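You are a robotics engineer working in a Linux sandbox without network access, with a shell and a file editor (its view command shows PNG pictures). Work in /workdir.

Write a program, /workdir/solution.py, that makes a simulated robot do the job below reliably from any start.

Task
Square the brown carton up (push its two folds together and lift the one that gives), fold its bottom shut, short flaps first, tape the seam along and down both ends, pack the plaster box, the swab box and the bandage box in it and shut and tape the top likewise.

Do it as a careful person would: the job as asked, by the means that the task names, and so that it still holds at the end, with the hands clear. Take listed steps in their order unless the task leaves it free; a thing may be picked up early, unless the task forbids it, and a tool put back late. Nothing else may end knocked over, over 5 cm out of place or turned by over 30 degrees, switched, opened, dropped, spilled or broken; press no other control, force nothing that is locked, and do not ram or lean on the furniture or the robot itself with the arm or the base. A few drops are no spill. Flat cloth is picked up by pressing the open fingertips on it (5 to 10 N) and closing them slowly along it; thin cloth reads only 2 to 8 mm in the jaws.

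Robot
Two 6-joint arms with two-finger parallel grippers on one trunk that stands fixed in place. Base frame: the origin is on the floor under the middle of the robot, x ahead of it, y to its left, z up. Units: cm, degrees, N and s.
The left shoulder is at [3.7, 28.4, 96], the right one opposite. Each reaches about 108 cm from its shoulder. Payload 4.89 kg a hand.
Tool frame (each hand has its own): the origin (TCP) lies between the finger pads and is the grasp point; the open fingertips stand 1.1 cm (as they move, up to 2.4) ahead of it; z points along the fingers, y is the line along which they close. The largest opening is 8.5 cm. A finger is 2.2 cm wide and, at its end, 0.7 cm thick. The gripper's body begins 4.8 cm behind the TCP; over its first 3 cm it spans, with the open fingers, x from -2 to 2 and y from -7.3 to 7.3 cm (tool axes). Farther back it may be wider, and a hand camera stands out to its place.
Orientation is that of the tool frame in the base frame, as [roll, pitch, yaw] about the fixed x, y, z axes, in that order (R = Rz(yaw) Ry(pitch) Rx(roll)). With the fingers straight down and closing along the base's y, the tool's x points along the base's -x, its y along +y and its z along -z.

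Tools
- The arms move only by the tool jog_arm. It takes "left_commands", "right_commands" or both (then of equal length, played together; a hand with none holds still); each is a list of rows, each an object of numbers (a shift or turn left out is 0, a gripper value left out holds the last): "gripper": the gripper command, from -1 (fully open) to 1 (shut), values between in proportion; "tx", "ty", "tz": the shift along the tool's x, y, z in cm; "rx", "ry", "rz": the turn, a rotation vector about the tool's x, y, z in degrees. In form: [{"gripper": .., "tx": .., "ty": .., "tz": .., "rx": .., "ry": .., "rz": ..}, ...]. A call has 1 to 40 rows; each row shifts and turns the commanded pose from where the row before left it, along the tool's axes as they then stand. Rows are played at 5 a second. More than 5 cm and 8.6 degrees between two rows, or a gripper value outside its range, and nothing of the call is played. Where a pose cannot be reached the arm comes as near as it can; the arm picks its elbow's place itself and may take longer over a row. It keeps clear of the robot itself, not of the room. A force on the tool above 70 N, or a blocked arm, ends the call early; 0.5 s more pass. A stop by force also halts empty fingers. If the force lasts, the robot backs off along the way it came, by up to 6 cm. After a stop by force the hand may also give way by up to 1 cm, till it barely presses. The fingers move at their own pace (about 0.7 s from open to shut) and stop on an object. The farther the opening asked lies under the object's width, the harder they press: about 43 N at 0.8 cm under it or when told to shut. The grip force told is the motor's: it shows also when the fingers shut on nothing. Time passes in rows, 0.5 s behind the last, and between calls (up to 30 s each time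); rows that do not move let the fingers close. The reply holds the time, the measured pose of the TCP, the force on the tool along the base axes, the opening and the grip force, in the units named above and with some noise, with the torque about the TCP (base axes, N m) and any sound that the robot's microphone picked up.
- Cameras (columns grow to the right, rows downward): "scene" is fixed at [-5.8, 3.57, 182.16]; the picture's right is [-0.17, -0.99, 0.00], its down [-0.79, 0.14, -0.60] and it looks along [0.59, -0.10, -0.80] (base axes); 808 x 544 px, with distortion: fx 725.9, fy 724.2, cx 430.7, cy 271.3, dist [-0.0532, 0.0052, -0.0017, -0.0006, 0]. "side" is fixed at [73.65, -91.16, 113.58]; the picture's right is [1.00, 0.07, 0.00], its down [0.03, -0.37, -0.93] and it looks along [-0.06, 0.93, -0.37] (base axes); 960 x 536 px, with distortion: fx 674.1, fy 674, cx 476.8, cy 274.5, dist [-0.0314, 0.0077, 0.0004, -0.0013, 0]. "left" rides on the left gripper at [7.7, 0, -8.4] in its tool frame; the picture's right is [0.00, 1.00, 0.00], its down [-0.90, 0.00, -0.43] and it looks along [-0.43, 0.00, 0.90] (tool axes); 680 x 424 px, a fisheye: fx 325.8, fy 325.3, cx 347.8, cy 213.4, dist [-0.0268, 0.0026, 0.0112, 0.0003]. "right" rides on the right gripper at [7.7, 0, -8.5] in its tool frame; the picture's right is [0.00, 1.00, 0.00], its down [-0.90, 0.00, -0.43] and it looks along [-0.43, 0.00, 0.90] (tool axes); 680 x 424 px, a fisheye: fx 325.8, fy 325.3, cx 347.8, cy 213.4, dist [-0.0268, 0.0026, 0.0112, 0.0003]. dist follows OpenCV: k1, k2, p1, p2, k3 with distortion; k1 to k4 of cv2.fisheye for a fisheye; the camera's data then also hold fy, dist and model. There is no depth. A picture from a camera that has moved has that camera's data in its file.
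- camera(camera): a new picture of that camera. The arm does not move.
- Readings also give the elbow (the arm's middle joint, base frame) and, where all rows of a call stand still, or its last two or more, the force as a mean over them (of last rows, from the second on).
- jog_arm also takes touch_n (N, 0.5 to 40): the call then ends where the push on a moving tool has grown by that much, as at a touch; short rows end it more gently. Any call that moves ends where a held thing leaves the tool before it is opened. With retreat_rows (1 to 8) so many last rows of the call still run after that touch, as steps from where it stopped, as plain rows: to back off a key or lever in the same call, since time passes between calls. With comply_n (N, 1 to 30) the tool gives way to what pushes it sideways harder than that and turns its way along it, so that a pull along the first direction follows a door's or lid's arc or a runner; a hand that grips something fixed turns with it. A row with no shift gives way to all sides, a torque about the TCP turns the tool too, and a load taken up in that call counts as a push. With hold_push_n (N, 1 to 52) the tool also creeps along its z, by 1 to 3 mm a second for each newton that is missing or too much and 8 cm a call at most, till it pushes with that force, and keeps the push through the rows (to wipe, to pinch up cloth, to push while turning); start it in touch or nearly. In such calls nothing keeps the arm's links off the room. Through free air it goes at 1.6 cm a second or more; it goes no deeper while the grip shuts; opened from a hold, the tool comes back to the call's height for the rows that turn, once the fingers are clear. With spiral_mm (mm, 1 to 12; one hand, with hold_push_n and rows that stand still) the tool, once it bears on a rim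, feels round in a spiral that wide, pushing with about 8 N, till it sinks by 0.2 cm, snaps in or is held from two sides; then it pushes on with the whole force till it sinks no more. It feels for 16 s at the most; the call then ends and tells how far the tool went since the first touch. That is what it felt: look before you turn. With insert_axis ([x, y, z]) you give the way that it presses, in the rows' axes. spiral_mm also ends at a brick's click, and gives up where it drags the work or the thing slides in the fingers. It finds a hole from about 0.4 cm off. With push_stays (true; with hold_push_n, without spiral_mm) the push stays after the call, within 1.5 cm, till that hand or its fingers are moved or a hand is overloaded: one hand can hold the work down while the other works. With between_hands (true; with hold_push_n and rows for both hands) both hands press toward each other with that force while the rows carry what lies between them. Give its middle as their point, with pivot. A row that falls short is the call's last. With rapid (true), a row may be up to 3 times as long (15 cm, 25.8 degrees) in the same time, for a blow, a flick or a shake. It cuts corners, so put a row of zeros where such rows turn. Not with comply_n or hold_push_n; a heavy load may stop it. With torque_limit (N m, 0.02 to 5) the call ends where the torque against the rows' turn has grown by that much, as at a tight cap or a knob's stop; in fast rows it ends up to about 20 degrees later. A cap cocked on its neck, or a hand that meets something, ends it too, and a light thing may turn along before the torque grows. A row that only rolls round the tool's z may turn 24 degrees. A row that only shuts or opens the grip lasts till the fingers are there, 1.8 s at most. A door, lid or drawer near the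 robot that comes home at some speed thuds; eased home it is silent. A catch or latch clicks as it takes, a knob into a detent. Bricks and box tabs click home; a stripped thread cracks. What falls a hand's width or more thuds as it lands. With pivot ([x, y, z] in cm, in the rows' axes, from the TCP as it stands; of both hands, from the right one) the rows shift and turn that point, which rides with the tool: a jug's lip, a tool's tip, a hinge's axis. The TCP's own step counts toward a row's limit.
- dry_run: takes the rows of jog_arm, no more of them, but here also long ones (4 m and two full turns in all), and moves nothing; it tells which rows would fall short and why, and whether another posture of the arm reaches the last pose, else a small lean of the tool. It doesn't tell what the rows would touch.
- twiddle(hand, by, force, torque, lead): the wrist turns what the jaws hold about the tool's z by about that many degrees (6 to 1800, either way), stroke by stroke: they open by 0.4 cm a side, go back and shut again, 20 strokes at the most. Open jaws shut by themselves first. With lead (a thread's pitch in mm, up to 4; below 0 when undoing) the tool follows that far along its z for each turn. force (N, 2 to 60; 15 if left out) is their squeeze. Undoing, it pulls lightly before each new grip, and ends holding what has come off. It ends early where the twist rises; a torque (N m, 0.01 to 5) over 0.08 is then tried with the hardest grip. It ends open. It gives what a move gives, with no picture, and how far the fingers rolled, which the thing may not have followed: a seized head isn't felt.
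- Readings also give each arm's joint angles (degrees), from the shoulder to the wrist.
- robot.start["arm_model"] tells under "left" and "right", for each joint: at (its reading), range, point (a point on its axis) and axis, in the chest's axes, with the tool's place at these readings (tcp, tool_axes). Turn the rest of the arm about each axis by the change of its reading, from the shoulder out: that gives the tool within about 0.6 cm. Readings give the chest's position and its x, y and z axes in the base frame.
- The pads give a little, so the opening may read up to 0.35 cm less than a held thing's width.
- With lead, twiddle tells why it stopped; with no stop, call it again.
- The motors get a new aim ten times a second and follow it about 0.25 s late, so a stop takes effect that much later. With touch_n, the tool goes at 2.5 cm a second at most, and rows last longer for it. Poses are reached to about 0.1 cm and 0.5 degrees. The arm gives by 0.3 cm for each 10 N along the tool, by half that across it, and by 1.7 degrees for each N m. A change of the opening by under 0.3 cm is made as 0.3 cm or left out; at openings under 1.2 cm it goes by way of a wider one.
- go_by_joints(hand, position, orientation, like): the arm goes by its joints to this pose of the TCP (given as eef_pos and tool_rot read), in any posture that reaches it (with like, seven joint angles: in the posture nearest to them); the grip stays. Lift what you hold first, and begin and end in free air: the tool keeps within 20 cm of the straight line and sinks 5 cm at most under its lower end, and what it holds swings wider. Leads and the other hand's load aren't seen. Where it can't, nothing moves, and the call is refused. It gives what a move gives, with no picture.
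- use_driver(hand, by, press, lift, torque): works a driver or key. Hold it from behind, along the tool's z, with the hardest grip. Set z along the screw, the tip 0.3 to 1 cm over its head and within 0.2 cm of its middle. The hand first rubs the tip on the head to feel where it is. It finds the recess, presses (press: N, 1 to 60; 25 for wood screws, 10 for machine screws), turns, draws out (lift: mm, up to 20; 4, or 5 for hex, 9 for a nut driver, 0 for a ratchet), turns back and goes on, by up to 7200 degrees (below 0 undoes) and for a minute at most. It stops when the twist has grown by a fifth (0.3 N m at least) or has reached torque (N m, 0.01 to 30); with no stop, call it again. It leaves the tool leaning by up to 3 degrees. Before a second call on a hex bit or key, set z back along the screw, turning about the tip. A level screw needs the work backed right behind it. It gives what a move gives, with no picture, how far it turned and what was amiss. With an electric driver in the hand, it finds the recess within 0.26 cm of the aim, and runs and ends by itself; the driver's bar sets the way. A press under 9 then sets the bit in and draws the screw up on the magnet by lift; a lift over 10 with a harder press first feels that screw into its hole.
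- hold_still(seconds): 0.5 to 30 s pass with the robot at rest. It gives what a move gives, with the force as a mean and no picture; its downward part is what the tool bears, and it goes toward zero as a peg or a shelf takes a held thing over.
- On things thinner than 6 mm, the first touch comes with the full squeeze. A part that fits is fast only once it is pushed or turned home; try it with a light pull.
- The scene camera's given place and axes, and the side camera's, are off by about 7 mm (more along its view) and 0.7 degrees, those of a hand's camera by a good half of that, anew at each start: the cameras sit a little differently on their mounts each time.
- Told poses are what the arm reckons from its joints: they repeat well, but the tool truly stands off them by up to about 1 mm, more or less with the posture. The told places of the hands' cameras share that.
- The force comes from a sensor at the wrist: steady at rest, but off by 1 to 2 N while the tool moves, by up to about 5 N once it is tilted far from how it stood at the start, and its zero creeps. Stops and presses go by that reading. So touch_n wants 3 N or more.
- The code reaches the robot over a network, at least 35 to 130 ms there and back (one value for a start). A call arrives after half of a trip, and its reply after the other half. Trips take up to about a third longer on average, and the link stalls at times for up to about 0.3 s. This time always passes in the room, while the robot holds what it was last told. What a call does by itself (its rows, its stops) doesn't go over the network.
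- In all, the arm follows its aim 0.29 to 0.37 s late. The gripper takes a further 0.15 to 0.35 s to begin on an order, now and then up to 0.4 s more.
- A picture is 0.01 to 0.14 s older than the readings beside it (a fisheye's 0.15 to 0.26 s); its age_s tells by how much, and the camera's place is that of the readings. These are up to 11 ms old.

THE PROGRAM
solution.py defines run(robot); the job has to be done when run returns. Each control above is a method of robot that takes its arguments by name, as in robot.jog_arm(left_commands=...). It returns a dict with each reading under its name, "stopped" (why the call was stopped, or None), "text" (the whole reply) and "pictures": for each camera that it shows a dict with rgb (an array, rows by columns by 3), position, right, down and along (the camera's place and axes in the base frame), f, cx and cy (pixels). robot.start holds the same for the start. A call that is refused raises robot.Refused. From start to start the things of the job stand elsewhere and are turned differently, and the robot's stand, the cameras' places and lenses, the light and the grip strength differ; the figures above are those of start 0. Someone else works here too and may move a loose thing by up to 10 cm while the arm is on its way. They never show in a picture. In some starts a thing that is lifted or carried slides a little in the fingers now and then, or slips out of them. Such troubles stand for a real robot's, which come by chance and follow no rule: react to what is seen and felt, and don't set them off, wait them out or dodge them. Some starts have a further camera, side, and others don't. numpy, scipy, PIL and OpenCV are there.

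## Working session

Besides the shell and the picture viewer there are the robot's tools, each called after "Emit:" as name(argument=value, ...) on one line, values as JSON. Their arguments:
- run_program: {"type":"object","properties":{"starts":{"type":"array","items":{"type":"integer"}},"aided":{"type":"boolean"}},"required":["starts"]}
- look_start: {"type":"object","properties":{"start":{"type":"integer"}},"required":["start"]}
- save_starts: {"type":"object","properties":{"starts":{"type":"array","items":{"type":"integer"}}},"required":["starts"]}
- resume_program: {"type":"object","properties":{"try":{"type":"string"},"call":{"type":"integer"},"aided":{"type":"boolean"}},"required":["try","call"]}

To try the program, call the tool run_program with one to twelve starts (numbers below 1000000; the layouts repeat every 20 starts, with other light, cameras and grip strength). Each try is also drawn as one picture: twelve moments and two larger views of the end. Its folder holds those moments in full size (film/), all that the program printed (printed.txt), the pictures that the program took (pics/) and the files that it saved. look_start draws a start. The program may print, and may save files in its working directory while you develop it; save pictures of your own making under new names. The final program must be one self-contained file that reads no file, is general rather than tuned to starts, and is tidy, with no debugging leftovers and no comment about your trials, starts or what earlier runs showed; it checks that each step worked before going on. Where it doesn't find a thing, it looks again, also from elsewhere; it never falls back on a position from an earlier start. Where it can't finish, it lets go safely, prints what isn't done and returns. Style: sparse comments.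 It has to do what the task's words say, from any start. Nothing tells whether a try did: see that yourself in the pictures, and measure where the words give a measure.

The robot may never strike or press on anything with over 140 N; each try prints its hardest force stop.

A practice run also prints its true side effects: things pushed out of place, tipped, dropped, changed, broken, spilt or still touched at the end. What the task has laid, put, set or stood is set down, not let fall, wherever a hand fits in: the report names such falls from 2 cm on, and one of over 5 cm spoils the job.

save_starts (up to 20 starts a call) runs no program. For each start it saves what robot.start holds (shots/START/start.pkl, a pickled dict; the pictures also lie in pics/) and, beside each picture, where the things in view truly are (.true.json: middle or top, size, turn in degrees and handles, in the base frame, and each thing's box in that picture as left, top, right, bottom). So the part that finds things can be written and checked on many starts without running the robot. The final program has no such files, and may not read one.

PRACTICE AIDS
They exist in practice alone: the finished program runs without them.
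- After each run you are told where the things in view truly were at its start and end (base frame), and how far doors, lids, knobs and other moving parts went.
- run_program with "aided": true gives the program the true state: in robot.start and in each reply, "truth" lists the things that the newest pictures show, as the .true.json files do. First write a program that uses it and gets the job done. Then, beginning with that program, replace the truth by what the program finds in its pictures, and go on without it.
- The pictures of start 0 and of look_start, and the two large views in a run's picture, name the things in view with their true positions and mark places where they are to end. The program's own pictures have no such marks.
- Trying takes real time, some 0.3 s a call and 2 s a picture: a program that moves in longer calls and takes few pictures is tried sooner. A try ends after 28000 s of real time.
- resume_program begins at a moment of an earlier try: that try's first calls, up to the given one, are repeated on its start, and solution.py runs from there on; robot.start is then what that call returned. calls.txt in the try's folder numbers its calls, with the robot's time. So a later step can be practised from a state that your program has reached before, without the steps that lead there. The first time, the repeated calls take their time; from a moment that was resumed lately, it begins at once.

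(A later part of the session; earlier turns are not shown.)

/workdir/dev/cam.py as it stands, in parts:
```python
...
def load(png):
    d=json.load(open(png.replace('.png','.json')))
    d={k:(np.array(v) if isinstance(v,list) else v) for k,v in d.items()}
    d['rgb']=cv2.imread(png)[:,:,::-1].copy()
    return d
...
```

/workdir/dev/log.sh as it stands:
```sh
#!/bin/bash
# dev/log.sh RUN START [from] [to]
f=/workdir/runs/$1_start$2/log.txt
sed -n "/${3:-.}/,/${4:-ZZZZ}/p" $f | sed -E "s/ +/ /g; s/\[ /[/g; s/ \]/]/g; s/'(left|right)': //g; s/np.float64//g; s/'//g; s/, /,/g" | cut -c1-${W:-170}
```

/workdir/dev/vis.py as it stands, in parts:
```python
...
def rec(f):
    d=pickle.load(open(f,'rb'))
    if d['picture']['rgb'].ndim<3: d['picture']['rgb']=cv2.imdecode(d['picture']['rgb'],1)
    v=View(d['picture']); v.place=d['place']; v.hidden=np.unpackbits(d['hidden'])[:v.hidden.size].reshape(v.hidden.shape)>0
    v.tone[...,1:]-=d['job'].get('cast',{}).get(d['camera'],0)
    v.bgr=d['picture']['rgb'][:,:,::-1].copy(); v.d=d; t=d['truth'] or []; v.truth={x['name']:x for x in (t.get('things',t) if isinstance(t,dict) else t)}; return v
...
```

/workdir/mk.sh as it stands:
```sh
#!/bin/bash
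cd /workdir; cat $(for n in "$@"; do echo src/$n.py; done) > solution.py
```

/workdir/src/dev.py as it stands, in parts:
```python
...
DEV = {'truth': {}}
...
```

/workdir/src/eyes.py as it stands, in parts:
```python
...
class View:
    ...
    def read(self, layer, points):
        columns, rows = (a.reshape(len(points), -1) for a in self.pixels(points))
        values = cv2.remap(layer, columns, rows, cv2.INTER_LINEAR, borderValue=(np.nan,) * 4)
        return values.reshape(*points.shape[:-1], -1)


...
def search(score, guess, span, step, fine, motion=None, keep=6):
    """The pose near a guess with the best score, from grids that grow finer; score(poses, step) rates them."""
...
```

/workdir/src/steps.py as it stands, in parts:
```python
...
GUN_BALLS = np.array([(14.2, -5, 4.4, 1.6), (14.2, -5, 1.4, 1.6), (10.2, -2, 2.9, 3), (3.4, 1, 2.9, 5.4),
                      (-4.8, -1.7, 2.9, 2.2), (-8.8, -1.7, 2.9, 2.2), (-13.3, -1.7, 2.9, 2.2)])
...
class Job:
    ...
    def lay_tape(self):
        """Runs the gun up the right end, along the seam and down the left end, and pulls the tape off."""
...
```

Emit:
run_program(starts=[43,47,48,49,45,54,59,57], aided=true)

```text
start 43: the program ran to its end; ended at 130 s after 47 calls; force stops 1, the hardest at 70 N; side effects: none; picture: runs/044_start43/film.png
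truly, at the start (base frame, cm): brown carton middle [40.9, -14.1, 72.2], turned -99.0 degrees; plaster box middle [31.5, 13.5, 73.6], turned -103.0 degrees; brown carton inside top [36.8, -13.4, 79.8], turned -99.0 degrees; swab box middle [41.6, 7.4, 73.9], turned -87.0 degrees; bandage box middle [52.6, 12.3, 73.8], turned 164.0 degrees; carton leaflet middle [64.5, -23.2, 85.3], turned -90.0 degrees; brown carton back top flap middle [47.1, -30.2, 73.1], turned to 0.0 degrees (shut 90.0, open 0.0); red tape gun middle [50.3, -56.7, 74.9], turned -9.0 degrees; brown carton right top flap middle [46.2, -33.6, 72.4], turned to -0.0 degrees (shut 90.0, open 0.0); brown carton back wall middle [38.6, -28.9, 73.1], turned to 178.0 degrees (shut 90.0, open 0.0); brown carton front top flap middle [49.5, -15.4, 72.2], turned to 0.0 degrees (shut 90.0, open 0.0); brown carton right wall middle [38.1, -32.4, 72.4], turned to 2.0 degrees (shut 90.0, open 0.0); brown carton left top flap middle [49.6, -11.9, 72.8], turned to 0.0 degrees (shut 90.0, open 0.0)
truly, at the end (base frame, cm): brown carton middle [36.5, -18.2, 84.4], turned -42.0 degrees; plaster box middle [31.5, 13.5, 73.6], turned -103.0 degrees; brown carton inside top [41.7, -12.5, 88.6], turned -42.0 degrees; swab box middle [41.6, 7.4, 73.9], turned -87.0 degrees; bandage box middle [52.6, 12.3, 73.8], turned 164.0 degrees; brown carton right bottom flap middle [49.8, -19.9, 92.6], turned to 1.4 degrees (shut 90.0, open 0.0); brown carton left bottom flap middle [33.4, -4.9, 92.6], turned to 0.0 degrees (shut 90.0, open 0.0); brown carton front bottom flap middle [36.5, -18.2, 93.0], turned to 0.2 degrees (shut 90.0, open 0.0); brown carton back bottom flap middle [46.7, -6.7, 93.0], turned to -0.0 degrees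 (shut 90.0, open 0.0); brown carton right wall middle [49.9, -20.0, 84.4], turned to 90.8 degrees (shut 90.0, open 0.0); brown carton left wall middle [33.4, -4.9, 84.4], turned to 90.8 degrees (shut 90.0, open 0.0); brown carton back wall middle [46.7, -6.7, 84.4], turned to 89.2 degrees (shut 90.0, open 0.0); carton leaflet middle [64.5, -23.2, 85.3], turned -90.0 degrees; brown carton right top flap middle [49.9, -20.0, 76.2], turned to -0.0 degrees (shut 90.0, open 0.0); brown carton left top flap middle [33.4, -4.9, 76.2], turned to 0.0 degrees (shut 90.0, open 0.0); brown carton front top flap middle [36.6, -18.1, 75.8], turned to 1.2 degrees (shut 90.0, open 0.0)
truly, parts that move: brown carton back top flap turns from 90 (shut) to 0 (open) degrees: 0 at the start, 0 to 0 on the way, 0 at the end; brown carton right top flap turns from 90 (shut) to 0 (open) degrees: -0 at the start, -0 to -0 on the way, -0 at the end; brown carton back wall turns from 90 (shut) to 0 (open) degrees: 178 at the start, 45.6 to 178 on the way, 89.2 at the end; brown carton front top flap turns from 90 (shut) to 0 (open) degrees: 0 at the start, 0 to 9.8 on the way, 1.2 at the end; brown carton right wall turns from 90 (shut) to 0 (open) degrees: 2 at the start, 2 to 134.4 on the way, 90.8 at the end; brown carton left top flap turns from 90 (shut) to 0 (open) degrees: 0 at the start, 0 to 0 on the way, 0 at the end; brown carton left bottom flap turns from 90 (shut) to 0 (open) degrees: 0 at the start, 0 to 0 on the way, 0 at the end; brown carton left wall turns from 90 (shut) to 0 (open) degrees: 2 at the start, 2 to 134.4 on the way, 90.8 at the end
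FAILED 129.3 standing stopped in row 9 (right hand): the arm was blocked (forearm on something outside); the commanded pose is now the measured one

start 47: the program ran to its end; ended at 655 s after 249 calls; force stops 0; side effects: none; picture: runs/044_start47/film.png
truly, at the start (base frame, cm): brown carton middle [66.7, -10.2, 72.2], turned -44.0 degrees; plaster box middle [40.4, 3.3, 73.6], turned -78.0 degrees; brown carton inside top [63.7, -13.3, 79.8], turned -44.0 degrees; swab box middle [48.6, 12.0, 73.9], turned 65.0 degrees; bandage box middle [56.7, 18.7, 73.8], turned 137.0 degrees; brown carton back bottom flap middle [71.4, -26.9, 73.1], turned to 0.0 degrees (shut 90.0, open 0.0); brown carton right bottom flap middle [74.1, -29.1, 72.4], turned to -0.0 degrees (shut 90.0, open 0.0); brown carton back wall middle [77.4, -20.7, 73.1], turned to 178.0 degrees (shut 90.0, open 0.0); brown carton right wall middle [79.9, -23.2, 72.4], turned to 2.0 degrees (shut 90.0, open 0.0); brown carton front bottom flap middle [60.7, -16.4, 72.2], turned to 0.0 degrees (shut 90.0, open 0.0); brown carton back top flap middle [83.4, -14.6, 73.1], turned to 0.0 degrees (shut 90.0, open 0.0); brown carton left bottom flap middle [58.4, -13.7, 72.8], turned to 0.0 degrees (shut 90.0, open 0.0); brown carton right top flap middle [85.7, -17.3, 72.4], turned to -0.0 degrees (shut 90.0, open 0.0); brown carton left wall middle [64.2, -7.8, 72.8], turned to 2.0 degrees (shut 90.0, open 0.0); red tape gun middle [94.8, -34.2, 74.9], turned 52.0 degrees; brown carton left top flap middle [70.0, -1.9, 72.8], turned to 0.0 degrees (shut 90.0, open 0.0)
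truly, at the end (base frame, cm): brown carton middle [69.4, -4.9, 77.0], turned -31.0 degrees; plaster box middle [69.9, -14.0, 74.3], turned -30.0 degrees; brown carton inside top [65.4, -11.5, 72.8], turned -31.0 degrees; swab box middle [61.2, -9.0, 74.6], turned -32.0 degrees; bandage box middle [69.4, -13.7, 77.7], turned 149.0 degrees; brown carton right top flap middle [71.8, -15.5, 81.4], turned to 90.0 degrees (shut 90.0, open 0.0); brown carton left top flap middle [59.3, -7.7, 81.4], turned to 90.0 degrees (shut 90.0, open 0.0); brown carton left wall middle [56.0, -5.8, 77.0], turned to 88.6 degrees (shut 90.0, open 0.0); brown carton back top flap middle [63.7, -15.0, 81.8], turned to 90.0 degrees (shut 90.0, open 0.0); brown carton right wall middle [75.1, -17.4, 77.0], turned to 88.6 degrees (shut 90.0, open 0.0); brown carton back wall middle [61.7, -18.3, 77.0], turned to 91.4 degrees (shut 90.0, open 0.0); brown carton front top flap middle [67.4, -8.2, 81.8], turned to 90.3 degrees (shut 90.0, open 0.0); brown carton left bottom flap middle [59.3, -7.7, 72.5], turned to 89.7 degrees (shut 90.0, open 0.0); brown carton right bottom flap middle [71.8, -15.5, 72.5], turned to 89.7 degrees (shut 90.0, open 0.0); red tape gun middle [94.7, -34.1, 74.9], turned 52.0 degrees; brown carton back bottom flap middle [63.7, -15.0, 72.2], turned to 90.0 degrees (shut 90.0, open 0.0)
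truly, parts that move: brown carton back bottom flap turns from 90 (shut) to 0 (open) degrees: 0 at the start, -3 to 90.3 on the way, 90 at the end; brown carton right bottom flap turns from 90 (shut) to 0 (open) degrees: -0 at the start, -0 to 93.3 on the way, 89.7 at the end; brown carton back wall turns from 90 (shut) to 0 (open) degrees: 178 at the start, 45.2 to 178 on the way, 91.4 at the end; brown carton right wall turns from 90 (shut) to 0 (open) degrees: 2 at the start, 2 to 134.8 on the way, 88.6 at the end; brown carton front bottom flap turns from 90 (shut) to 0 (open) degrees: 0 at the start, -1.5 to 90.6 on the way, 90 at the end; brown carton back top flap turns from 90 (shut) to 0 (open) degrees: 0 at the start, -39.2 to 90.6 on the way, 90 at the end; brown carton left bottom flap turns from 90 (shut) to 0 (open) degrees: 0 at the start, 0 to 100.8 on the way, 89.7 at the end; brown carton right top flap turns from 90 (shut) to 0 (open) degrees: -0 at the start, -0 to 96.1 on the way, 90 at the end
done 655.3

start 48: the program ran to its end; ended at 666 s after 251 calls; force stops 0; side effects: none; picture: runs/044_start48/film.png
truly, at the start (base frame, cm): brown carton middle [71.5, -13.7, 72.2], turned -40.0 degrees; plaster box middle [43.4, 11.0, 73.6], turned -46.0 degrees; brown carton inside top [68.8, -16.9, 79.8], turned -40.0 degrees; swab box middle [49.1, 19.6, 73.9], turned -16.0 degrees; bandage box middle [57.9, 26.6, 73.8], turned 175.0 degrees; brown carton left bottom flap middle [63.5, -17.7, 72.8], turned to 0.0 degrees (shut 90.0, open 0.0); brown carton front bottom flap middle [65.9, -20.3, 72.2], turned to 0.0 degrees (shut 90.0, open 0.0); brown carton left wall middle [68.8, -11.4, 72.8], turned to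 2.0 degrees (shut 90.0, open 0.0); brown carton back bottom flap middle [77.4, -29.9, 73.1], turned to 0.0 degrees (shut 90.0, open 0.0); carton leaflet middle [91.9, 6.0, 85.3], turned -45.0 degrees; brown carton right bottom flap middle [80.3, -31.9, 72.4], turned to -0.0 degrees (shut 90.0, open 0.0); brown carton back wall middle [82.9, -23.3, 73.1], turned to 178.0 degrees (shut 90.0, open 0.0); brown carton left top flap middle [74.1, -5.1, 72.8], turned to 0.0 degrees (shut 90.0, open 0.0); brown carton front top flap middle [77.1, -7.1, 72.2], turned to 0.0 degrees (shut 90.0, open 0.0); brown carton right wall middle [85.6, -25.6, 72.4], turned to 2.0 degrees (shut 90.0, open 0.0); brown carton back top flap middle [88.5, -16.7, 73.1], turned to 0.0 degrees (shut 90.0, open 0.0)
truly, at the end (base frame, cm): brown carton middle [73.1, -3.3, 77.0], turned -35.0 degrees; plaster box middle [73.1, -12.7, 74.3], turned -34.0 degrees; brown carton inside top [68.7, -9.6, 72.8], turned -35.0 degrees; swab box middle [65.0, -7.0, 74.6], turned 143.0 degrees; bandage box middle [72.5, -12.2, 77.7], turned 146.0 degrees; brown carton right top flap middle [74.8, -14.1, 81.4], turned to 90.0 degrees (shut 90.0, open 0.0); brown carton left top flap middle [62.9, -5.4, 81.4], turned to 90.0 degrees (shut 90.0, open 0.0); brown carton left wall middle [59.7, -3.3, 77.0], turned to 88.2 degrees (shut 90.0, open 0.0); brown carton back top flap middle [66.8, -13.0, 81.8], turned to 90.1 degrees (shut 90.0, open 0.0); brown carton right wall middle [78.0, -16.2, 77.0], turned to 88.2 degrees (shut 90.0, open 0.0); brown carton front top flap middle [70.9, -6.5, 81.8], turned to 90.3 degrees (shut 90.0, open 0.0); brown carton back wall middle [64.6, -16.1, 77.0], turned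 to 91.8 degrees (shut 90.0, open 0.0); brown carton left bottom flap middle [62.9, -5.4, 72.5], turned to 89.7 degrees (shut 90.0, open 0.0); brown carton right bottom flap middle [74.8, -14.1, 72.5], turned to 89.7 degrees (shut 90.0, open 0.0); brown carton back bottom flap middle [66.8, -13.0, 72.2], turned to 90.0 degrees (shut 90.0, open 0.0); red tape gun middle [99.8, -30.0, 74.9], turned 35.0 degrees
truly, parts that move: brown carton left bottom flap turns from 90 (shut) to 0 (open) degrees: 0 at the start, 0 to 100.1 on the way, 89.7 at the end; brown carton front bottom flap turns from 90 (shut) to 0 (open) degrees: 0 at the start, -1.5 to 90.5 on the way, 90 at the end; brown carton left wall turns from 90 (shut) to 0 (open) degrees: 2 at the start, 2 to 134.5 on the way, 88.2 at the end; brown carton back bottom flap turns from 90 (shut) to 0 (open) degrees: 0 at the start, -2.6 to 90.3 on the way, 90 at the end; brown carton right bottom flap turns from 90 (shut) to 0 (open) degrees: -0 at the start, -0 to 92.6 on the way, 89.7 at the end; brown carton back wall turns from 90 (shut) to 0 (open) degrees: 178 at the start, 45.5 to 178 on the way, 91.8 at the end; brown carton left top flap turns from 90 (shut) to 0 (open) degrees: 0 at the start, 0 to 97.6 on the way, 90 at the end; brown carton front top flap turns from 90 (shut) to 0 (open) degrees: 0 at the start, -37.4 to 90.3 on the way, 90.3 at the end
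done 665.6

start 49: the program ran to its end; ended at 773 s after 299 calls; force stops 0; side effects: none; picture: runs/044_start49/film.png
truly, at the start (base frame, cm): brown carton middle [75.0, -13.7, 72.2], turned -35.0 degrees; plaster box middle [48.2, 4.8, 73.6], turned -97.0 degrees; brown carton inside top [72.6, -17.2, 79.8], turned -35.0 degrees; swab box middle [58.9, 9.9, 73.9], turned -44.0 degrees; bandage box middle [69.1, 14.5, 73.8], turned -7.0 degrees; brown carton left bottom flap middle [67.4, -18.4, 72.8], turned to 0.0 degrees (shut 90.0, open 0.0); brown carton front bottom flap middle [70.0, -20.8, 72.2], turned to 0.0 degrees (shut 90.0, open 0.0); brown carton back bottom flap middle [82.3, -29.4, 73.1], turned to 0.0 degrees (shut 90.0, open 0.0); brown carton left wall middle [72.1, -11.7, 72.8], turned to 2.0 degrees (shut 90.0, open 0.0); brown carton right bottom flap middle [85.4, -31.1, 72.4], turned to -0.0 degrees (shut 90.0, open 0.0); brown carton back wall middle [87.2, -22.3, 73.1], turned to 178.0 degrees (shut 90.0, open 0.0); brown carton right wall middle [90.1, -24.4, 72.4], turned to 2.0 degrees (shut 90.0, open 0.0); brown carton left top flap middle [76.9, -5.0, 72.8], turned to 0.0 degrees (shut 90.0, open 0.0); brown carton front top flap middle [80.0, -6.7, 72.2], turned to 0.0 degrees (shut 90.0, open 0.0); brown carton back top flap middle [92.2, -15.3, 73.1], turned to 0.0 degrees (shut 90.0, open 0.0); brown carton right top flap middle [94.9, -17.6, 72.4], turned to -0.0 degrees (shut 90.0, open 0.0)
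truly, at the end (base frame, cm): brown carton middle [62.8, -20.7, 84.4], turned -63.0 degrees; plaster box middle [48.2, 4.8, 73.6], turned -97.0 degrees; brown carton inside top [69.6, -17.3, 88.6], turned -63.0 degrees; swab box middle [58.9, 9.9, 73.9], turned -44.0 degrees; bandage box middle [69.1, 14.5, 73.8], turned -7.0 degrees; brown carton left bottom flap middle [66.4, -10.7, 88.8], turned to 90.0 degrees (shut 90.0, open 0.0); brown carton left wall middle [64.6, -7.3, 84.4], turned to 90.0 degrees (shut 90.0, open 0.0); brown carton right bottom flap middle [72.9, -23.9, 88.8], turned to 90.0 degrees (shut 90.0, open 0.0); brown carton front bottom flap middle [66.2, -19.0, 89.2], turned to 90.3 degrees (shut 90.0, open 0.0); brown carton right wall middle [74.7, -27.3, 84.4], turned to 90.0 degrees (shut 90.0, open 0.0); brown carton back bottom flap middle [73.1, -15.6, 89.2], turned to 90.1 degrees (shut 90.0, open 0.0); brown carton left top flap middle [64.6, -7.3, 76.2], turned to 0.0 degrees (shut 90.0, open 0.0); brown carton back wall middle [76.5, -13.8, 84.4], turned to 90.0 degrees (shut 90.0, open 0.0); brown carton right top flap middle [74.6, -27.3, 76.2], turned to -0.0 degrees (shut 90.0, open 0.0); brown carton front top flap middle [62.7, -20.8, 75.8], turned to -1.1 degrees (shut 90.0, open 0.0); brown carton back top flap middle [76.4, -13.9, 75.8], turned to 1.6 degrees (shut 90.0, open 0.0)
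truly, parts that move: brown carton left bottom flap turns from 90 (shut) to 0 (open) degrees: 0 at the start, 0 to 101.1 on the way, 90 at the end; brown carton front bottom flap turns from 90 (shut) to 0 (open) degrees: 0 at the start, -1.1 to 90.7 on the way, 90.3 at the end; brown carton back bottom flap turns from 90 (shut) to 0 (open) degrees: 0 at the start, -1.5 to 90.3 on the way, 90.1 at the end; brown carton left wall turns from 90 (shut) to 0 (open) degrees: 2 at the start, 2 to 134.7 on the way, 90 at the end; brown carton right bottom flap turns from 90 (shut) to 0 (open) degrees: -0 at the start, -0 to 98.6 on the way, 90 at the end; brown carton back wall turns from 90 (shut) to 0 (open) degrees: 178 at the start, 45.3 to 178 on the way, 90 at the end; brown carton right wall turns from 90 (shut) to 0 (open) degrees: 2 at the start, 2 to 134.7 on the way, 90 at the end; brown carton left top flap turns from 90 (shut) to 0 (open) degrees: 0 at the start, 0 to 0 on the way, 0 at the end
FAILED 770.9 capped the flaps do not stay shut

start 45: the program ran to its end; ended at 591 s after 223 calls; force stops 0; side effects: none; picture: runs/044_start45/film.png
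truly, at the start (base frame, cm): brown carton middle [75.4, -16.9, 72.2], turned -51.0 degrees; plaster box middle [46.4, -1.4, 73.6], turned -30.0 degrees; brown carton inside top [72.2, -19.6, 79.8], turned -51.0 degrees; swab box middle [61.1, 2.8, 73.9], turned 30.0 degrees; bandage box middle [60.0, 15.3, 73.8], turned 141.0 degrees; brown carton front bottom flap middle [68.8, -22.4, 72.2], turned to 0.0 degrees (shut 90.0, open 0.0); brown carton left bottom flap middle [66.8, -19.4, 72.8], turned to 0.0 degrees (shut 90.0, open 0.0); brown carton back bottom flap middle [78.3, -34.0, 73.1], turned to 0.0 degrees (shut 90.0, open 0.0); brown carton right bottom flap middle [80.8, -36.4, 72.4], turned to -0.0 degrees (shut 90.0, open 0.0); brown carton left wall middle [73.2, -14.2, 72.8], turned to 2.0 degrees (shut 90.0, open 0.0); brown carton back wall middle [85.0, -28.5, 73.1], turned to 178.0 degrees (shut 90.0, open 0.0)
truly, at the end (base frame, cm): brown carton middle [76.6, -12.7, 77.0], turned -36.0 degrees; plaster box middle [76.2, -21.6, 74.3], turned -34.0 degrees; brown carton inside top [72.0, -18.8, 72.8], turned -36.0 degrees; swab box middle [68.2, -15.8, 74.6], turned 144.0 degrees; bandage box middle [75.9, -21.3, 77.7], turned 145.0 degrees; brown carton left top flap middle [66.2, -14.5, 81.4], turned to 90.0 degrees (shut 90.0, open 0.0); brown carton right top flap middle [78.0, -23.3, 81.4], turned to 90.0 degrees (shut 90.0, open 0.0); brown carton left wall middle [63.1, -12.3, 77.0], turned to 89.1 degrees (shut 90.0, open 0.0); brown carton back top flap middle [69.9, -22.1, 81.8], turned to 90.1 degrees (shut 90.0, open 0.0); brown carton right wall middle [81.1, -25.6, 77.0], turned to 89.1 degrees (shut 90.0, open 0.0);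 brown carton front top flap middle [74.3, -15.7, 81.8], turned to 90.3 degrees (shut 90.0, open 0.0); brown carton back wall middle [67.6, -25.2, 77.0], turned to 90.9 degrees (shut 90.0, open 0.0); brown carton left bottom flap middle [66.2, -14.5, 72.6], turned to 89.7 degrees (shut 90.0, open 0.0); brown carton right bottom flap middle [78.0, -23.3, 72.6], turned to 89.7 degrees (shut 90.0, open 0.0); brown carton back bottom flap middle [69.9, -22.1, 72.2], turned to 89.9 degrees (shut 90.0, open 0.0); brown carton front bottom flap middle [74.3, -15.7, 72.2], turned to 89.9 degrees (shut 90.0, open 0.0)
truly, parts that move: brown carton front bottom flap turns from 90 (shut) to 0 (open) degrees: 0 at the start, 0 to 90.8 on the way, 89.9 at the end; brown carton left bottom flap turns from 90 (shut) to 0 (open) degrees: 0 at the start, 0 to 100.1 on the way, 89.7 at the end; brown carton back bottom flap turns from 90 (shut) to 0 (open) degrees: 0 at the start, 0 to 90.3 on the way, 89.9 at the end; brown carton right bottom flap turns from 90 (shut) to 0 (open) degrees: -0 at the start, -0 to 98.2 on the way, 89.7 at the end; brown carton left wall turns from 90 (shut) to 0 (open) degrees: 2 at the start, 2 to 134.4 on the way, 89.1 at the end; brown carton back wall turns from 90 (shut) to 0 (open) degrees: 178 at the start, 45.6 to 178 on the way, 90.9 at the end; brown carton right wall turns from 90 (shut) to 0 (open) degrees: 2 at the start, 2 to 134.4 on the way, 89.1 at the end; brown carton right top flap turns from 90 (shut) to 0 (open) degrees: -0 at the start, -0 to 96.3 on the way, 90 at the end
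done 590.5

start 54: the program ran to its end; ended at 634 s after 241 calls; force stops 0; side effects: none; picture: runs/044_start54/film.png
truly, at the start (base frame, cm): brown carton middle [69.5, -17.9, 72.2], turned -37.0 degrees; plaster box middle [42.3, 2.2, 73.6], turned -38.0 degrees; brown carton inside top [66.9, -21.3, 79.8], turned -37.0 degrees; swab box middle [54.7, 7.8, 73.9], turned 117.0 degrees; bandage box middle [65.1, 14.0, 73.8], turned 121.0 degrees; brown carton front bottom flap middle [64.3, -24.9, 72.2], turned to 0.0 degrees (shut 90.0, open 0.0); brown carton left bottom flap middle [61.7, -22.4, 72.8], turned to 0.0 degrees (shut 90.0, open 0.0); brown carton back bottom flap middle [76.3, -33.8, 73.1], turned to 0.0 degrees (shut 90.0, open 0.0); brown carton right bottom flap middle [79.4, -35.6, 72.4], turned to -0.0 degrees (shut 90.0, open 0.0); brown carton left wall middle [66.7, -15.8, 72.8], turned to 2.0 degrees (shut 90.0, open 0.0); brown carton back wall middle [81.5, -26.9, 73.1], turned to 178.0 degrees (shut 90.0, open 0.0); brown carton right wall middle [84.3, -29.0, 72.4], turned to 2.0 degrees (shut 90.0, open 0.0); brown carton left top flap middle [71.6, -9.2, 72.8], turned to 0.0 degrees (shut 90.0, open 0.0); brown carton front top flap middle [74.6, -11.0, 72.2], turned to 0.0 degrees (shut 90.0, open 0.0); brown carton back top flap middle [86.6, -20.0, 73.1], turned to 0.0 degrees (shut 90.0, open 0.0); brown carton right top flap middle [89.2, -22.4, 72.4], turned to -0.0 degrees (shut 90.0, open 0.0)
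truly, at the end (base frame, cm): brown carton middle [69.4, -7.0, 77.0], turned -41.0 degrees; plaster box middle [68.3, -16.6, 74.3], turned -40.0 degrees; brown carton inside top [64.4, -12.8, 72.8], turned -41.0 degrees; swab box middle [61.0, -10.0, 74.6], turned -40.0 degrees; bandage box middle [67.9, -15.9, 77.7], turned 140.0 degrees; brown carton left top flap middle [59.1, -8.0, 81.4], turned to 90.0 degrees (shut 90.0, open 0.0); brown carton right top flap middle [70.0, -17.9, 81.4], turned to 90.0 degrees (shut 90.0, open 0.0); brown carton left wall middle [56.1, -5.6, 77.0], turned to 87.9 degrees (shut 90.0, open 0.0); brown carton right wall middle [73.0, -20.3, 77.0], turned to 87.9 degrees (shut 90.0, open 0.0); brown carton back top flap middle [62.2, -16.1, 81.8], turned to 90.1 degrees (shut 90.0, open 0.0); brown carton front top flap middle [66.9, -9.9, 81.8], turned to 90.3 degrees (shut 90.0, open 0.0); brown carton back wall middle [59.7, -18.9, 77.0], turned to 92.1 degrees (shut 90.0, open 0.0); brown carton left bottom flap middle [59.1, -8.0, 72.5], turned to 89.7 degrees (shut 90.0, open 0.0); brown carton right bottom flap middle [70.0, -17.9, 72.5], turned to 89.7 degrees (shut 90.0, open 0.0); brown carton back bottom flap middle [62.2, -16.1, 72.2], turned to 90.0 degrees (shut 90.0, open 0.0); brown carton front bottom flap middle [66.9, -9.9, 72.2], turned to 90.0 degrees (shut 90.0, open 0.0)
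truly, parts that move: brown carton front bottom flap turns from 90 (shut) to 0 (open) degrees: 0 at the start, -1.5 to 90.7 on the way, 90 at the end; brown carton left bottom flap turns from 90 (shut) to 0 (open) degrees: 0 at the start, 0 to 99.5 on the way, 89.7 at the end; brown carton back bottom flap turns from 90 (shut) to 0 (open) degrees: 0 at the start, -2.2 to 90.3 on the way, 90 at the end; brown carton right bottom flap turns from 90 (shut) to 0 (open) degrees: -0 at the start, -0 to 97 on the way, 89.7 at the end; brown carton left wall turns from 90 (shut) to 0 (open) degrees: 2 at the start, 2 to 134.8 on the way, 87.9 at the end; brown carton back wall turns from 90 (shut) to 0 (open) degrees: 178 at the start, 45.2 to 178 on the way, 92.1 at the end; brown carton right wall turns from 90 (shut) to 0 (open) degrees: 2 at the start, 2 to 134.8 on the way, 87.9 at the end; brown carton left top flap turns from 90 (shut) to 0 (open) degrees: 0 at the start, 0 to 95.8 on the way, 90 at the end
done 633.6

start 59: the program ran to its end; ended at 661 s after 253 calls; force stops 0; side effects: none; picture: runs/044_start59/film.png
truly, at the start (base frame, cm): brown carton middle [73.1, -19.6, 72.2], turned -39.0 degrees; plaster box middle [44.0, 1.6, 73.6], turned -109.0 degrees; brown carton inside top [70.5, -22.9, 79.8], turned -39.0 degrees; swab box middle [52.5, 8.1, 73.9], turned -39.0 degrees; bandage box middle [61.9, 16.1, 73.8], turned -72.0 degrees; brown carton left bottom flap middle [65.2, -23.9, 72.8], turned to 0.0 degrees (shut 90.0, open 0.0); brown carton front bottom flap middle [67.7, -26.4, 72.2], turned to 0.0 degrees (shut 90.0, open 0.0); carton leaflet middle [89.5, 1.9, 85.3], turned -45.0 degrees; brown carton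 left wall middle [70.4, -17.4, 72.8], turned to 2.0 degrees (shut 90.0, open 0.0); brown carton back bottom flap middle [79.4, -35.7, 73.1], turned to 0.0 degrees (shut 90.0, open 0.0); brown carton left top flap middle [75.5, -11.0, 72.8], turned to 0.0 degrees (shut 90.0, open 0.0); brown carton right bottom flap middle [82.4, -37.6, 72.4], turned to -0.0 degrees (shut 90.0, open 0.0)
truly, at the end (base frame, cm): brown carton middle [70.6, -6.8, 77.0], turned -34.0 degrees; plaster box middle [70.7, -15.7, 74.3], turned 147.0 degrees; brown carton inside top [66.3, -13.2, 72.8], turned -34.0 degrees; swab box middle [62.4, -10.4, 74.6], turned 145.0 degrees; bandage box middle [70.0, -15.7, 77.7], turned -34.0 degrees; brown carton right top flap middle [72.5, -17.4, 81.4], turned to 90.0 degrees (shut 90.0, open 0.0); brown carton left top flap middle [60.3, -9.1, 81.4], turned to 90.0 degrees (shut 90.0, open 0.0); brown carton left wall middle [57.1, -7.1, 77.0], turned to 88.9 degrees (shut 90.0, open 0.0); brown carton back top flap middle [64.4, -16.6, 81.8], turned to 90.1 degrees (shut 90.0, open 0.0); brown carton right wall middle [75.7, -19.5, 77.0], turned to 88.9 degrees (shut 90.0, open 0.0); brown carton front top flap middle [68.5, -10.0, 81.8], turned to 90.3 degrees (shut 90.0, open 0.0); brown carton back wall middle [62.3, -19.7, 77.0], turned to 91.1 degrees (shut 90.0, open 0.0); brown carton left bottom flap middle [60.3, -9.1, 72.5], turned to 89.7 degrees (shut 90.0, open 0.0); brown carton right bottom flap middle [72.5, -17.4, 72.5], turned to 89.7 degrees (shut 90.0, open 0.0); brown carton back bottom flap middle [64.4, -16.6, 72.2], turned to 90.0 degrees (shut 90.0, open 0.0); brown carton front bottom flap middle [68.5, -10.0, 72.2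], turned to 90.0 degrees (shut 90.0, open 0.0)
truly, parts that move: brown carton left bottom flap turns from 90 (shut) to 0 (open) degrees: 0 at the start, 0 to 100.2 on the way, 89.7 at the end; brown carton front bottom flap turns from 90 (shut) to 0 (open) degrees: 0 at the start, -1.4 to 90.5 on the way, 90 at the end; brown carton left wall turns from 90 (shut) to 0 (open) degrees: 2 at the start, 2 to 134.6 on the way, 88.9 at the end; brown carton back bottom flap turns from 90 (shut) to 0 (open) degrees: 0 at the start, -1.8 to 90.3 on the way, 90 at the end; brown carton left top flap turns from 90 (shut) to 0 (open) degrees: 0 at the start, 0 to 96.9 on the way, 90 at the end; brown carton right bottom flap turns from 90 (shut) to 0 (open) degrees: -0 at the start, -0 to 92.8 on the way, 89.7 at the end; brown carton right wall turns from 90 (shut) to 0 (open) degrees: 2 at the start, 2 to 134.6 on the way, 88.9 at the end; brown carton back wall turns from 90 (shut) to 0 (open) degrees: 178 at the start, 45.4 to 178 on the way, 91.1 at the end
done 660.3

start 57: the program ran to its end; ended at 574 s after 221 calls; force stops 0; side effects: none; picture: runs/044_start57/film.png
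truly, at the start (base frame, cm): brown carton middle [65.9, -0.8, 72.2], turned -29.0 degrees; plaster box middle [47.0, 14.1, 73.6], turned 133.0 degrees; brown carton inside top [63.9, -4.5, 79.8], turned -29.0 degrees; swab box middle [56.0, 19.3, 73.9], turned -48.0 degrees; bandage box middle [57.7, 33.7, 73.8], turned 83.0 degrees; brown carton left bottom flap middle [58.8, -6.3, 72.8], turned to 0.0 degrees (shut 90.0, open 0.0); brown carton front bottom flap middle [61.7, -8.3, 72.2], turned to 0.0 degrees (shut 90.0, open 0.0); brown carton back bottom flap middle [74.8, -15.7, 73.1], turned to 0.0 degrees (shut 90.0, open 0.0); brown carton left wall middle [62.9, 0.9, 72.8], turned to 2.0 degrees (shut 90.0, open 0.0); brown carton right bottom flap middle [78.0, -17.1, 72.4], turned to -0.0 degrees (shut 90.0, open 0.0); brown carton back wall middle [79.0, -8.2, 73.1], turned to 178.0 degrees (shut 90.0, open 0.0); brown carton right wall middle [82.1, -9.9, 72.4], turned to 2.0 degrees (shut 90.0, open 0.0); brown carton left top flap middle [66.9, 8.1, 72.8], turned to 0.0 degrees (shut 90.0, open 0.0); brown carton front top flap middle [70.2, 6.7, 72.2], turned to 0.0 degrees (shut 90.0, open 0.0); brown carton back top flap middle [83.2, -0.7, 73.1], turned to 0.0 degrees (shut 90.0, open 0.0); carton leaflet middle [90.5, 14.8, 85.3], turned -45.0 degrees
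truly, at the end (base frame, cm): brown carton middle [72.9, 5.0, 77.0], turned -30.0 degrees; plaster box middle [73.5, -4.1, 74.3], turned 150.0 degrees; brown carton inside top [69.2, -1.7, 72.8], turned -30.0 degrees; swab box middle [64.9, 1.2, 74.6], turned 151.0 degrees; bandage box middle [73.2, -3.7, 77.7], turned 150.0 degrees; brown carton left top flap middle [62.7, 1.9, 81.4], turned to 90.0 degrees (shut 90.0, open 0.0); brown carton right top flap middle [75.6, -5.3, 81.4], turned to 90.0 degrees (shut 90.0, open 0.0); brown carton left wall middle [59.4, 3.8, 77.0], turned to 90.0 degrees (shut 90.0, open 0.0); brown carton back top flap middle [67.3, -5.0, 81.8], turned to 90.1 degrees (shut 90.0, open 0.0); brown carton right wall middle [78.9, -7.2, 77.0], turned to 90.0 degrees (shut 90.0, open 0.0); brown carton front top flap middle [71.1, 1.7, 81.8], turned to 90.3 degrees (shut 90.0, open 0.0); brown carton back wall middle [65.4, -8.4, 77.0], turned to 90.0 degrees (shut 90.0, open 0.0); brown carton left bottom flap middle [62.7, 1.9, 72.5], turned to 89.7 degrees (shut 90.0, open 0.0); brown carton right bottom flap middle [75.6, -5.3, 72.5], turned to 89.7 degrees (shut 90.0, open 0.0); brown carton back bottom flap middle [67.2, -5.1, 72.2], turned to 89.9 degrees (shut 90.0, open 0.0); brown carton front bottom flap middle [71.1, 1.7, 72.2], turned to 90.0 degrees (shut 90.0, open 0.0)
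truly, parts that move: brown carton left bottom flap turns from 90 (shut) to 0 (open) degrees: 0 at the start, 0 to 100.3 on the way, 89.7 at the end; brown carton front bottom flap turns from 90 (shut) to 0 (open) degrees: 0 at the start, -1.4 to 90.8 on the way, 90 at the end; brown carton back bottom flap turns from 90 (shut) to 0 (open) degrees: 0 at the start, -5.2 to 90.3 on the way, 89.9 at the end; brown carton left wall turns from 90 (shut) to 0 (open) degrees: 2 at the start, 2 to 134.5 on the way, 90 at the end; brown carton right bottom flap turns from 90 (shut) to 0 (open) degrees: -0 at the start, -0 to 98.1 on the way, 89.7 at the end; brown carton back wall turns from 90 (shut) to 0 (open) degrees: 178 at the start, 45.5 to 178 on the way, 90 at the end; brown carton right wall turns from 90 (shut) to 0 (open) degrees: 2 at the start, 2 to 134.5 on the way, 90 at the end; brown carton left top flap turns from 90 (shut) to 0 (open) degrees: 0 at the start, 0 to 97 on the way, 90 at the end
done 573.7
```

```bash
cd /workdir; for s in 43 47 48 49 45 54 59 57; do echo "== $s $(grep -c TROUBLE runs/044_start$s/log.txt)"; grep -E "TROUBLE|DROPPED" runs/044_start$s/log.txt | cut -c1-110; done; grep TAPE runs/044_start49/log.txt | sed -E 's/ +/ /g' | cut -c1-120;  W=150 dev/log.sh 044 43 "turned" | tail -12
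```

```text
== 43 0
== 47 0
[DROPPED] t=195.5 stopped in row 5 (right hand): the held thing left the tool; the commanded pose is now the m
== 48 3
[TROUBLE the carton has been moved] t=41.6   | l [-13.9    0.02   8.27] F [0.1 1.6 0.8] g 5.04 | r [29.24  0.3
[TROUBLE the carton has been moved] t=57.6   | l [-13.96   0.07   8.25] F [-0.7  0.1  0. ] g 5.04 | r [29.27  
[TROUBLE the carton has been moved] t=73.8   | l [-13.91  -0.01   8.23] F [-0.1  0.4  0.4] g 5.04 | r [29.23  
== 49 6
[TROUBLE the carton has been moved] t=43.7   | l [-13.94   0.02   8.22] F [-0.7  1.2 -0.1] g 5.04 | r [29.23  
[TROUBLE the carton has been moved] t=59.7   | l [-13.96   0.11   8.28] F [-0.3  0.2  0. ] g 5.04 | r [29.28  
[TROUBLE the carton has been moved] t=75.8   | l [-13.84  -0.     8.3 ] F [-0.3  0.9 -0.4] g 5.04 | r [29.35  
[TROUBLE no way for the arms to hold the carton from behind] t=557.4   | l [-4.1   0.51 18.98] F [-3.3  1.  20
[TROUBLE no way for the arms to hold the carton from behind] t=648.3   | l [-4.36  0.43 18.95] F [-4.4  0.6 19
[TROUBLE no way for the arms to hold the carton from behind] t=740.2   | l [-4.43  0.38 18.97] F [-2.4 -0.3 20
== 45 0
== 54 2
[TROUBLE the carton has been moved] t=16.1   | l [-13.87  -0.06   8.33] F [-0.3  0.1  0.1] g 5.05 | r [29.25  
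[TROUBLE the carton has been moved] t=32.0   | l [-13.79  -0.08   8.33] F [-0.4  0.2  0.3] g 5.05 | r [29.22  
== 59 3
[TROUBLE the carton has been moved] t=40.5   | l [-13.94   0.02   8.31] F [-0.8 -0.5  1.5] g 5.04 | r [29.23  
[TROUBLE the carton has been moved] t=56.4   | l [-13.87  -0.07   8.28] F [-0.9 -0.1  2.2] g 5.04 | r [29.17  
[TROUBLE the carton has been moved] t=72.3   | l [-13.95  -0.01   8.34] F [-0.3 -0.1  1.3] g 5.04 | r [29.14  
== 57 0
TAPE [-0.01 -0. 0.04 0.4 0.4 0.41 0.4 0.41 0.41 0.4 0.4 0.4 0.24 0.25 0.24]
TAPE [-0.01 0. 0.18 0.42 0.42 0.42 0.42 0.42 0.42 0.42 0.42 0.43 0.26 0.26 0.27]
TAPE [-0.01 0.02 0.29 0.41 0.41 0.42 0.42 0.43 0.43 0.43 0.43 0.43 0.21 0.2 0.22]
TAPE [-0. 0.02 0.29 0.42 0.42 0.42 0.43 0.43 0.43 0.43 0.43 0.43 0.24 0.23 0.23]
TAPE [-0. 0.03 0.29 0.41 0.41 0.41 0.42 0.42 0.42 0.42 0.43 0.43 0.21 0.22 0.23]
TAPE [-0. 0.03 0.29 0.42 0.42 0.42 0.42 0.42 0.42 0.42 0.43 0.43 0.23 0.23 0.25]
TAPE [-0.02 0.02 0.29 0.41 0.41 0.41 0.42 0.42 0.42 0.43 0.42 0.43 0.22 0.22 0.22]
TAPE [-0.01 0.02 0.29 0.42 0.42 0.43 0.43 0.43 0.43 0.43 0.43 0.43 0.25 0.24 0.25]
TAPE [-0.01 0.04 0.31 0.41 0.41 0.42 0.42 0.43 0.42 0.43 0.43 0.44 0.22 0.22 0.23]
TAPE [-0.01 0.04 0.31 0.42 0.42 0.42 0.42 0.43 0.42 0.43 0.43 0.44 0.22 0.23 0.23]
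[turned 4.1] t=124.3 | l [-12.86 -9.92 12.93] F [-1.3 -2.7 -0.9] g 5.24 | r [1.35 12.41 14.47] F [1.4 3.7 4.2] g 0.0
[failed] t=129.3 stopped in row 9 (right hand): the arm was blocked (forearm on something outside); the commanded pose is now the measured one | l [-1
 moved brown carton [-2. 1.8 12.2] tilt 90 t None
 STATE rightW=91 walls [-0.94 2.69 12.42] -0.2
FAILED stopped in row 9 (right hand): the arm was blocked (forearm on something outside); the commanded pose is now the measured one
```

```bash
cd /workdir; grep -E "^\[(wall|down|away|braced)|^HELD|seam|PLACE" runs/044_start49/log.txt | sed -E 's/ +/ /g; s/\[ /[/g; s/ g [0-9.]*//g; s/backB.*//' | cut -c1-165 | head -17; for s in 47 48 45 54 59 57; do echo "== $s"; grep -E "^\[wall -" runs/044_start$s/log.txt | cut -d'[' -f2 | tr '\n' ' '; grep TAPE runs/044_start$s/log.txt | sed -E 's/ +/ /g' | cut -d' ' -f2-4 | tr '\n' ' '; echo; done
```

```text
PLACE 0.5 [-8. -20.] 0
SEE #30 carton at [-6.6 -19.9] -2 err [0.18 -0.08] -0.3 0 seam 0 
HELD 2.8 0.57
[wall 12.30 1.25 8.4N [12.01 0.02 -4.55]] t=285.9 rip | l [-5.09 -0.13 18.83] F [-1.2 1.5 20.5] | r [11.41 -0.06 31.74] F [8.9 1.4 -5.7]
[braced] t=301.6 rip | l [-3.5 7.88 19.3 ] F [-7.7 -1.7 19.6] | r [6.77 0.07 37.74] F [2. 1.7 7.4]
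[wall -12.17 1.55 6.2N [-11.23 0.15 -0.45]] t=319.1 rip | l [-3.3 7.93 18.62] F [-1. 1. 18.4] | r [-23.42 0.05 31.47] F [-4.7 1.8 -5. ]
[down [-11.01 0.05 -5.88]] t=321.7 | l [-3.29 7.98 18.44] F [-0.6 0.8 18.3] | r [-23.24 0.01 26.02] F [-3.5 1.5 -4.7]
[away] t=324.6 | l [-3.31 7.97 18.41] F [-3. 1.7 18.8] | r [-24.83 -0.01 39.82] F [1.4 1.2 -5.1]
SEE #43 carton at [-6.7 -21.3] -9 err [0.08 -0.08] -0.6 0 seam 0 
HELD 1.6 0.62
[wall 12.40 1.25 6.5N [12.03 0.09 -4.48]] t=428.7 rip | l [-4.04 0.47 18.98] F [-1.1 0.9 20.1] | r [11.35 0.04 31.8 ] F [7.7 1.7 -5.3]
[braced] t=443.6 | l [-3.46 7.72 19.41] F [-7.3 -1.3 21.1] | r [6.94 0.06 37.79] F [1.5 2.1 7.8]
[wall -11.97 1.55 6.6N [-11.01 0.11 -0.32]] t=461.3 rip | l [-3.29 7.78 18.45] F [-0.9 0.9 18.7] | r [-23.23 0.07 31.58] F [-5.4 2.1 -5.5]
[down [-10.78 -0.04 -5.73]] t=463.9 | l [-3.3 7.8 18.2] F [-0.6 1. 18.9] | r [-23. -0.03 26.17] F [-5.2 1.4 -4.3]
[away] t=467.2 | l [-3.3 7.83 18.18] F [-3.5 2. 19.2] | r [-24.61 -0.03 40.01] F [0.9 1.7 -5.3]
SEE #54 carton at [-7.3 -22.9] -19 err [-0.02 -0.08] -0.7 0 seam 0 
HELD 1.9 0.6
== 47
wall -12.08 1.85 5.4N  wall -12.04 1.85 4.8N  [0.29 0.26 0.25 [0.23 0.22 0.21 
== 48
wall -12.52 1.55 6.2N  wall -12.26 1.85 5.7N  [0.26 0.27 0.25 [0.23 0.22 0.23 
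== 45
wall -11.96 1.25 9.8N  wall -12.19 1.85 6.2N  [0.23 0.26 0.25 [0.25 0.23 0.23 
== 54
wall -12.82 1.85 5.7N  wall -13.15 1.55 6.2N  [0.25 0.25 0.24 [0.25 0.26 0.22 
== 59
wall -12.10 1.85 5.9N  wall -12.71 1.85 5.5N  [0.27 0.26 0.24 [0.25 0.24 0.22 
== 57
wall -12.16 1.85 5.2N  wall -12.34 1.25 5.9N  [0.27 0.26 0.27 [0.25 0.22 0.22 
```

```bash
cd /workdir; cat > /tmp/y.py <<'EOF'
import re,sys,glob
for f in sorted(glob.glob(f'/workdir/runs/{sys.argv[1]}_start*/log.txt')):
    L=open(f).read().splitlines(); out=[]; a=None
    for l in L:
        m=re.match(r'SEE #\d+ carton at \[ *(\S+) +(\S+) *\] (\S+)',l)
        if m:
            p=[float(x) for x in m.groups()]
            if 'seam' in l: a=p; br=''; go=False
            elif a and go: out.append(f'd({p[0]-a[0]:.1f},{p[1]-a[1]:.1f},{p[2]-a[2]:.0f}) {br}'); a=None
        if l.startswith('[braced'): br=re.sub(' +',' ',re.search(r'F (\[.*?\])',l).group(1)); go=True
    print(f.split('/')[-2][9:],*out)
EOF
python3 /tmp/y.py 044;  grep -E "^\[rolled" runs/044_start49/log.txt | sed -E 's/ +/ /g; s/\[ /[/g; s/ g [0-9.]*//g' | cut -c1-165 | head -3; grep -n -E " (2[6-9][0-9]|3[0-2][0-9])\.[0-9] s" runs/044_start49/calls.txt | cut -d: -f2 | cut -d' ' -f1,2 | tr '\n' ';'
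```

```text
43
45 d(0.1,0.4,0) [ 3.3 -1.1 18.5] d(1.4,1.4,6) [-6.8 -5. 19.8]
47 d(0.4,-1.0,-5) [-6.6 -3.5 18.1] d(2.2,2.4,8) [-2.3 -3.7 20.9]
48 d(0.5,-0.4,-3) [-5.7 -2.1 19.1] d(1.7,1.8,7) [-5.5 -2.7 19.2]
49 d(-0.3,-1.6,-6) [-7.7 -1.7 19.6] d(0.0,-1.4,-9) [-7.3 -1.3 21.1]
54 d(0.1,-1.4,-4) [-8.1 -3.1 19.8] d(0.6,1.1,4) [-5.3 -5.2 20.1]
57 d(0.5,0.2,0) [-6.4 -2.5 21.5] d(0.7,0.6,2) [-1.8 -3.4 19.5]
59 d(0.6,0.3,0) [-7.1 -4.3 19.2] d(1.4,2.2,8) [-3.8 -5.7 20. ]
[rolled [9.92 -0.05 1.45]] t=291.6 rip rip | l [-5.08 -0.12 18.83] F [0.9 1.8 19.9] | r [10.13 -0.06 37.74] F [0.6 0.4 6.7]
[rolled [7.1 -0.04 1.46]] t=293.4 rip | l [-5.09 -0.13 18.83] F [0.5 1.9 20. ] | r [6.9 0.02 37.75] F [2.5 0.4 5.7]
[rolled [-10.46 -0.14 1.34]] t=309.6 rip rip rip rip rip | l [-3.5 7.94 19.29] F [-7.6 -0.1 19.6] | r [-19.01 -0.03 35.62] F [3.1 1.1 6.2]
97 260.5;98 260.6;99 263.8;100 269.2;101 271.5;102 273.1;103 279.0;104 279.1;105 279.2;106 281.3;107 284.0;108 285.9;109 289.3;110 291.6;111 293.4;112 294.7;113 297.9;114 299.6;115 301.6;116 309.6;117 313.4;118 316.0;119 317.8;120 319.1;121 321.7;122 324.6;123 328.0;
```

```bash
cd /workdir; cat src/t6.py | cut -c1-150 | head -12; for s in 45 47 48 54 57 59; do echo -n "$s: "; grep -E "^\[(braced|wall -|down)" runs/044_start$s/log.txt | sed -E 's/.*\| l \[ *(\S+) +(\S+) +(\S+) *\] F \[ *(\S+) +(\S+).*\| r.*/\3 (\4)/' | tr '\n' ' '; echo; done; ls runs/044_start49/view_03[0-9].pkl | wc -l; cat > /tmp/t.py <<'EOF'
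exec(open('/workdir/dev/vis.py').read())
vs=[rec(f'/workdir/runs/044_start49/view_{k:03d}.pkl') for k in range(32,42)]
for k,v in enumerate(vs): print(k+32,v.d['camera'],v.d['job']['picks'],list(v.d['job']['held']))
EOF
python3 /tmp/t.py | cut -c1-120
```

```text
def run(robot):
    job = DEV['job'] = Job(robot); arms = job.arms
    job.survey(); job.furnish(job.table @ shift(0, 0, 72 - job.table[2, 3]))
    for a, lean, z in ((-5, 30, 3.1), (-5, 35, 3.1), (-5, 38, 3.1), (-5, 41, 3.1), (-5, 44, 3.1), (-5, 20, 2.9), (-4.6, 38, 2.7)):
        t = truth(robot.camera(camera='right'))['red tape gun']; G = flat(*t['centre'][:2], 72, t['yaw'])
        H = tool((sin(lean), 0, -cos(lean)), -X, (a, -1.71, z)); grasp = G @ H
        job.travel({'right': up(3, grasp @ shift(0, 0, -8))}, gap=5.5)
        f0 = arms.force('right')
        arms.go({'right': grasp}, step=2, rest=3)
        f1 = arms.force('right') - f0
45: 18.59 (3.3) 18.59 (4.4) 18.6 (5.1) 12.1 (-6.8) 11.54 (-0.4) 11.46 (0.7) 
47: 19.23 (-6.6) 18.63 (0.3) 18.58 (1.6) 11.68 (-2.3) 11.39 (1.8) 11.31 (1.4) 
48: 19.13 (-5.7) 18.79 (-1.7) 18.69 (-0.2) 11.74 (-5.5) 11.47 (-0.1) 11.42 (-1.6) 
54: 18.88 (-8.1) 18.52 (-1.3) 18.42 (-1.1) 11.59 (-5.3) 11.39 (-1.3) 11.35 (-0.9) 
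57: 18.92 (-6.4) 18.56 (0.9) 18.51 (0.4) 11.67 (-1.8) 11.53 (1.7) 11.51 (1.4) 
59: 19.38 (-7.1) 18.66 (1.7) 18.59 (-0.8) 11.69 (-3.8) 11.39 (-0.2) 11.35 (-0.1) 
10
32 right {'right': (0, 25, 90), 'left': None} []
33 right {'right': (-12, 40, -1), 'left': None} []
34 right {'right': (10, 25, 90), 'left': None} []
35 right {'right': (8,), 'left': None} []
36 left {'right': (8,), 'left': None} ['right']
37 left {'right': (8,), 'left': None} ['right']
38 left {'left': (48, 15, 0), 'right': (48, 35, 45)} []
39 right {'left': (48, 15, 0), 'right': (48, 35, 45)} []
40 left {'left': (55, 15, 0), 'right': (40, 15, 90)} []
41 right {'left': (55, 15, 0), 'right': (40, 15, 90)} []
```

```bash
cd /workdir; for s in 45 47 49; do echo -n "$s: "; grep -E "^\[(shut|braced|wall -|down)" runs/044_start$s/log.txt | sed -E 's/.*\| l \[ *(\S+) +(\S+) +(\S+) *\] F \[ *(\S+) +(\S+).* g (\S+) \| r.*/\3 g\6/' | head -8 | tr '\n' ' '; echo; done; cat > src/t7.py <<'EOF'


def restore(robot, path):
    import pickle
    job = DEV['job'] = Job(robot)
    vars(job).update(pickle.load(open(path, 'rb'))['job'])
    for h in job.held:
        job.arms.holding.add(h)
    return job


def run(robot):
    global probe
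    job = restore(robot, '/workdir/runs/044_start49/view_037.pkl')
    job.arms.load['right'] = (GUN_BALLS,)
    plain = probe
    probe = lambda what, **k: plain(what, cams=['scene'] + (['left'] if 'braced' in what or 'down' in what else []))
    probe('start')
    job.lay_tape()
EOF
./mk.sh core eyes steps dev t7
```

```text
45: 18.84 g8.66 18.59 g8.63 18.59 g8.63 18.6 g8.63 11.49 g8.66 12.1 g8.63 11.54 g8.4 11.46 g8.36 
47: 18.85 g8.69 19.23 g8.65 18.63 g8.4 18.58 g8.36 11.46 g8.69 11.68 g8.56 11.39 g8.51 11.31 g8.47 
49: 18.87 g8.72 19.3 g8.68 18.62 g8.36 18.44 g8.28 18.98 g8.56 19.41 g8.63 18.45 g8.24 18.2 g8.2 
```

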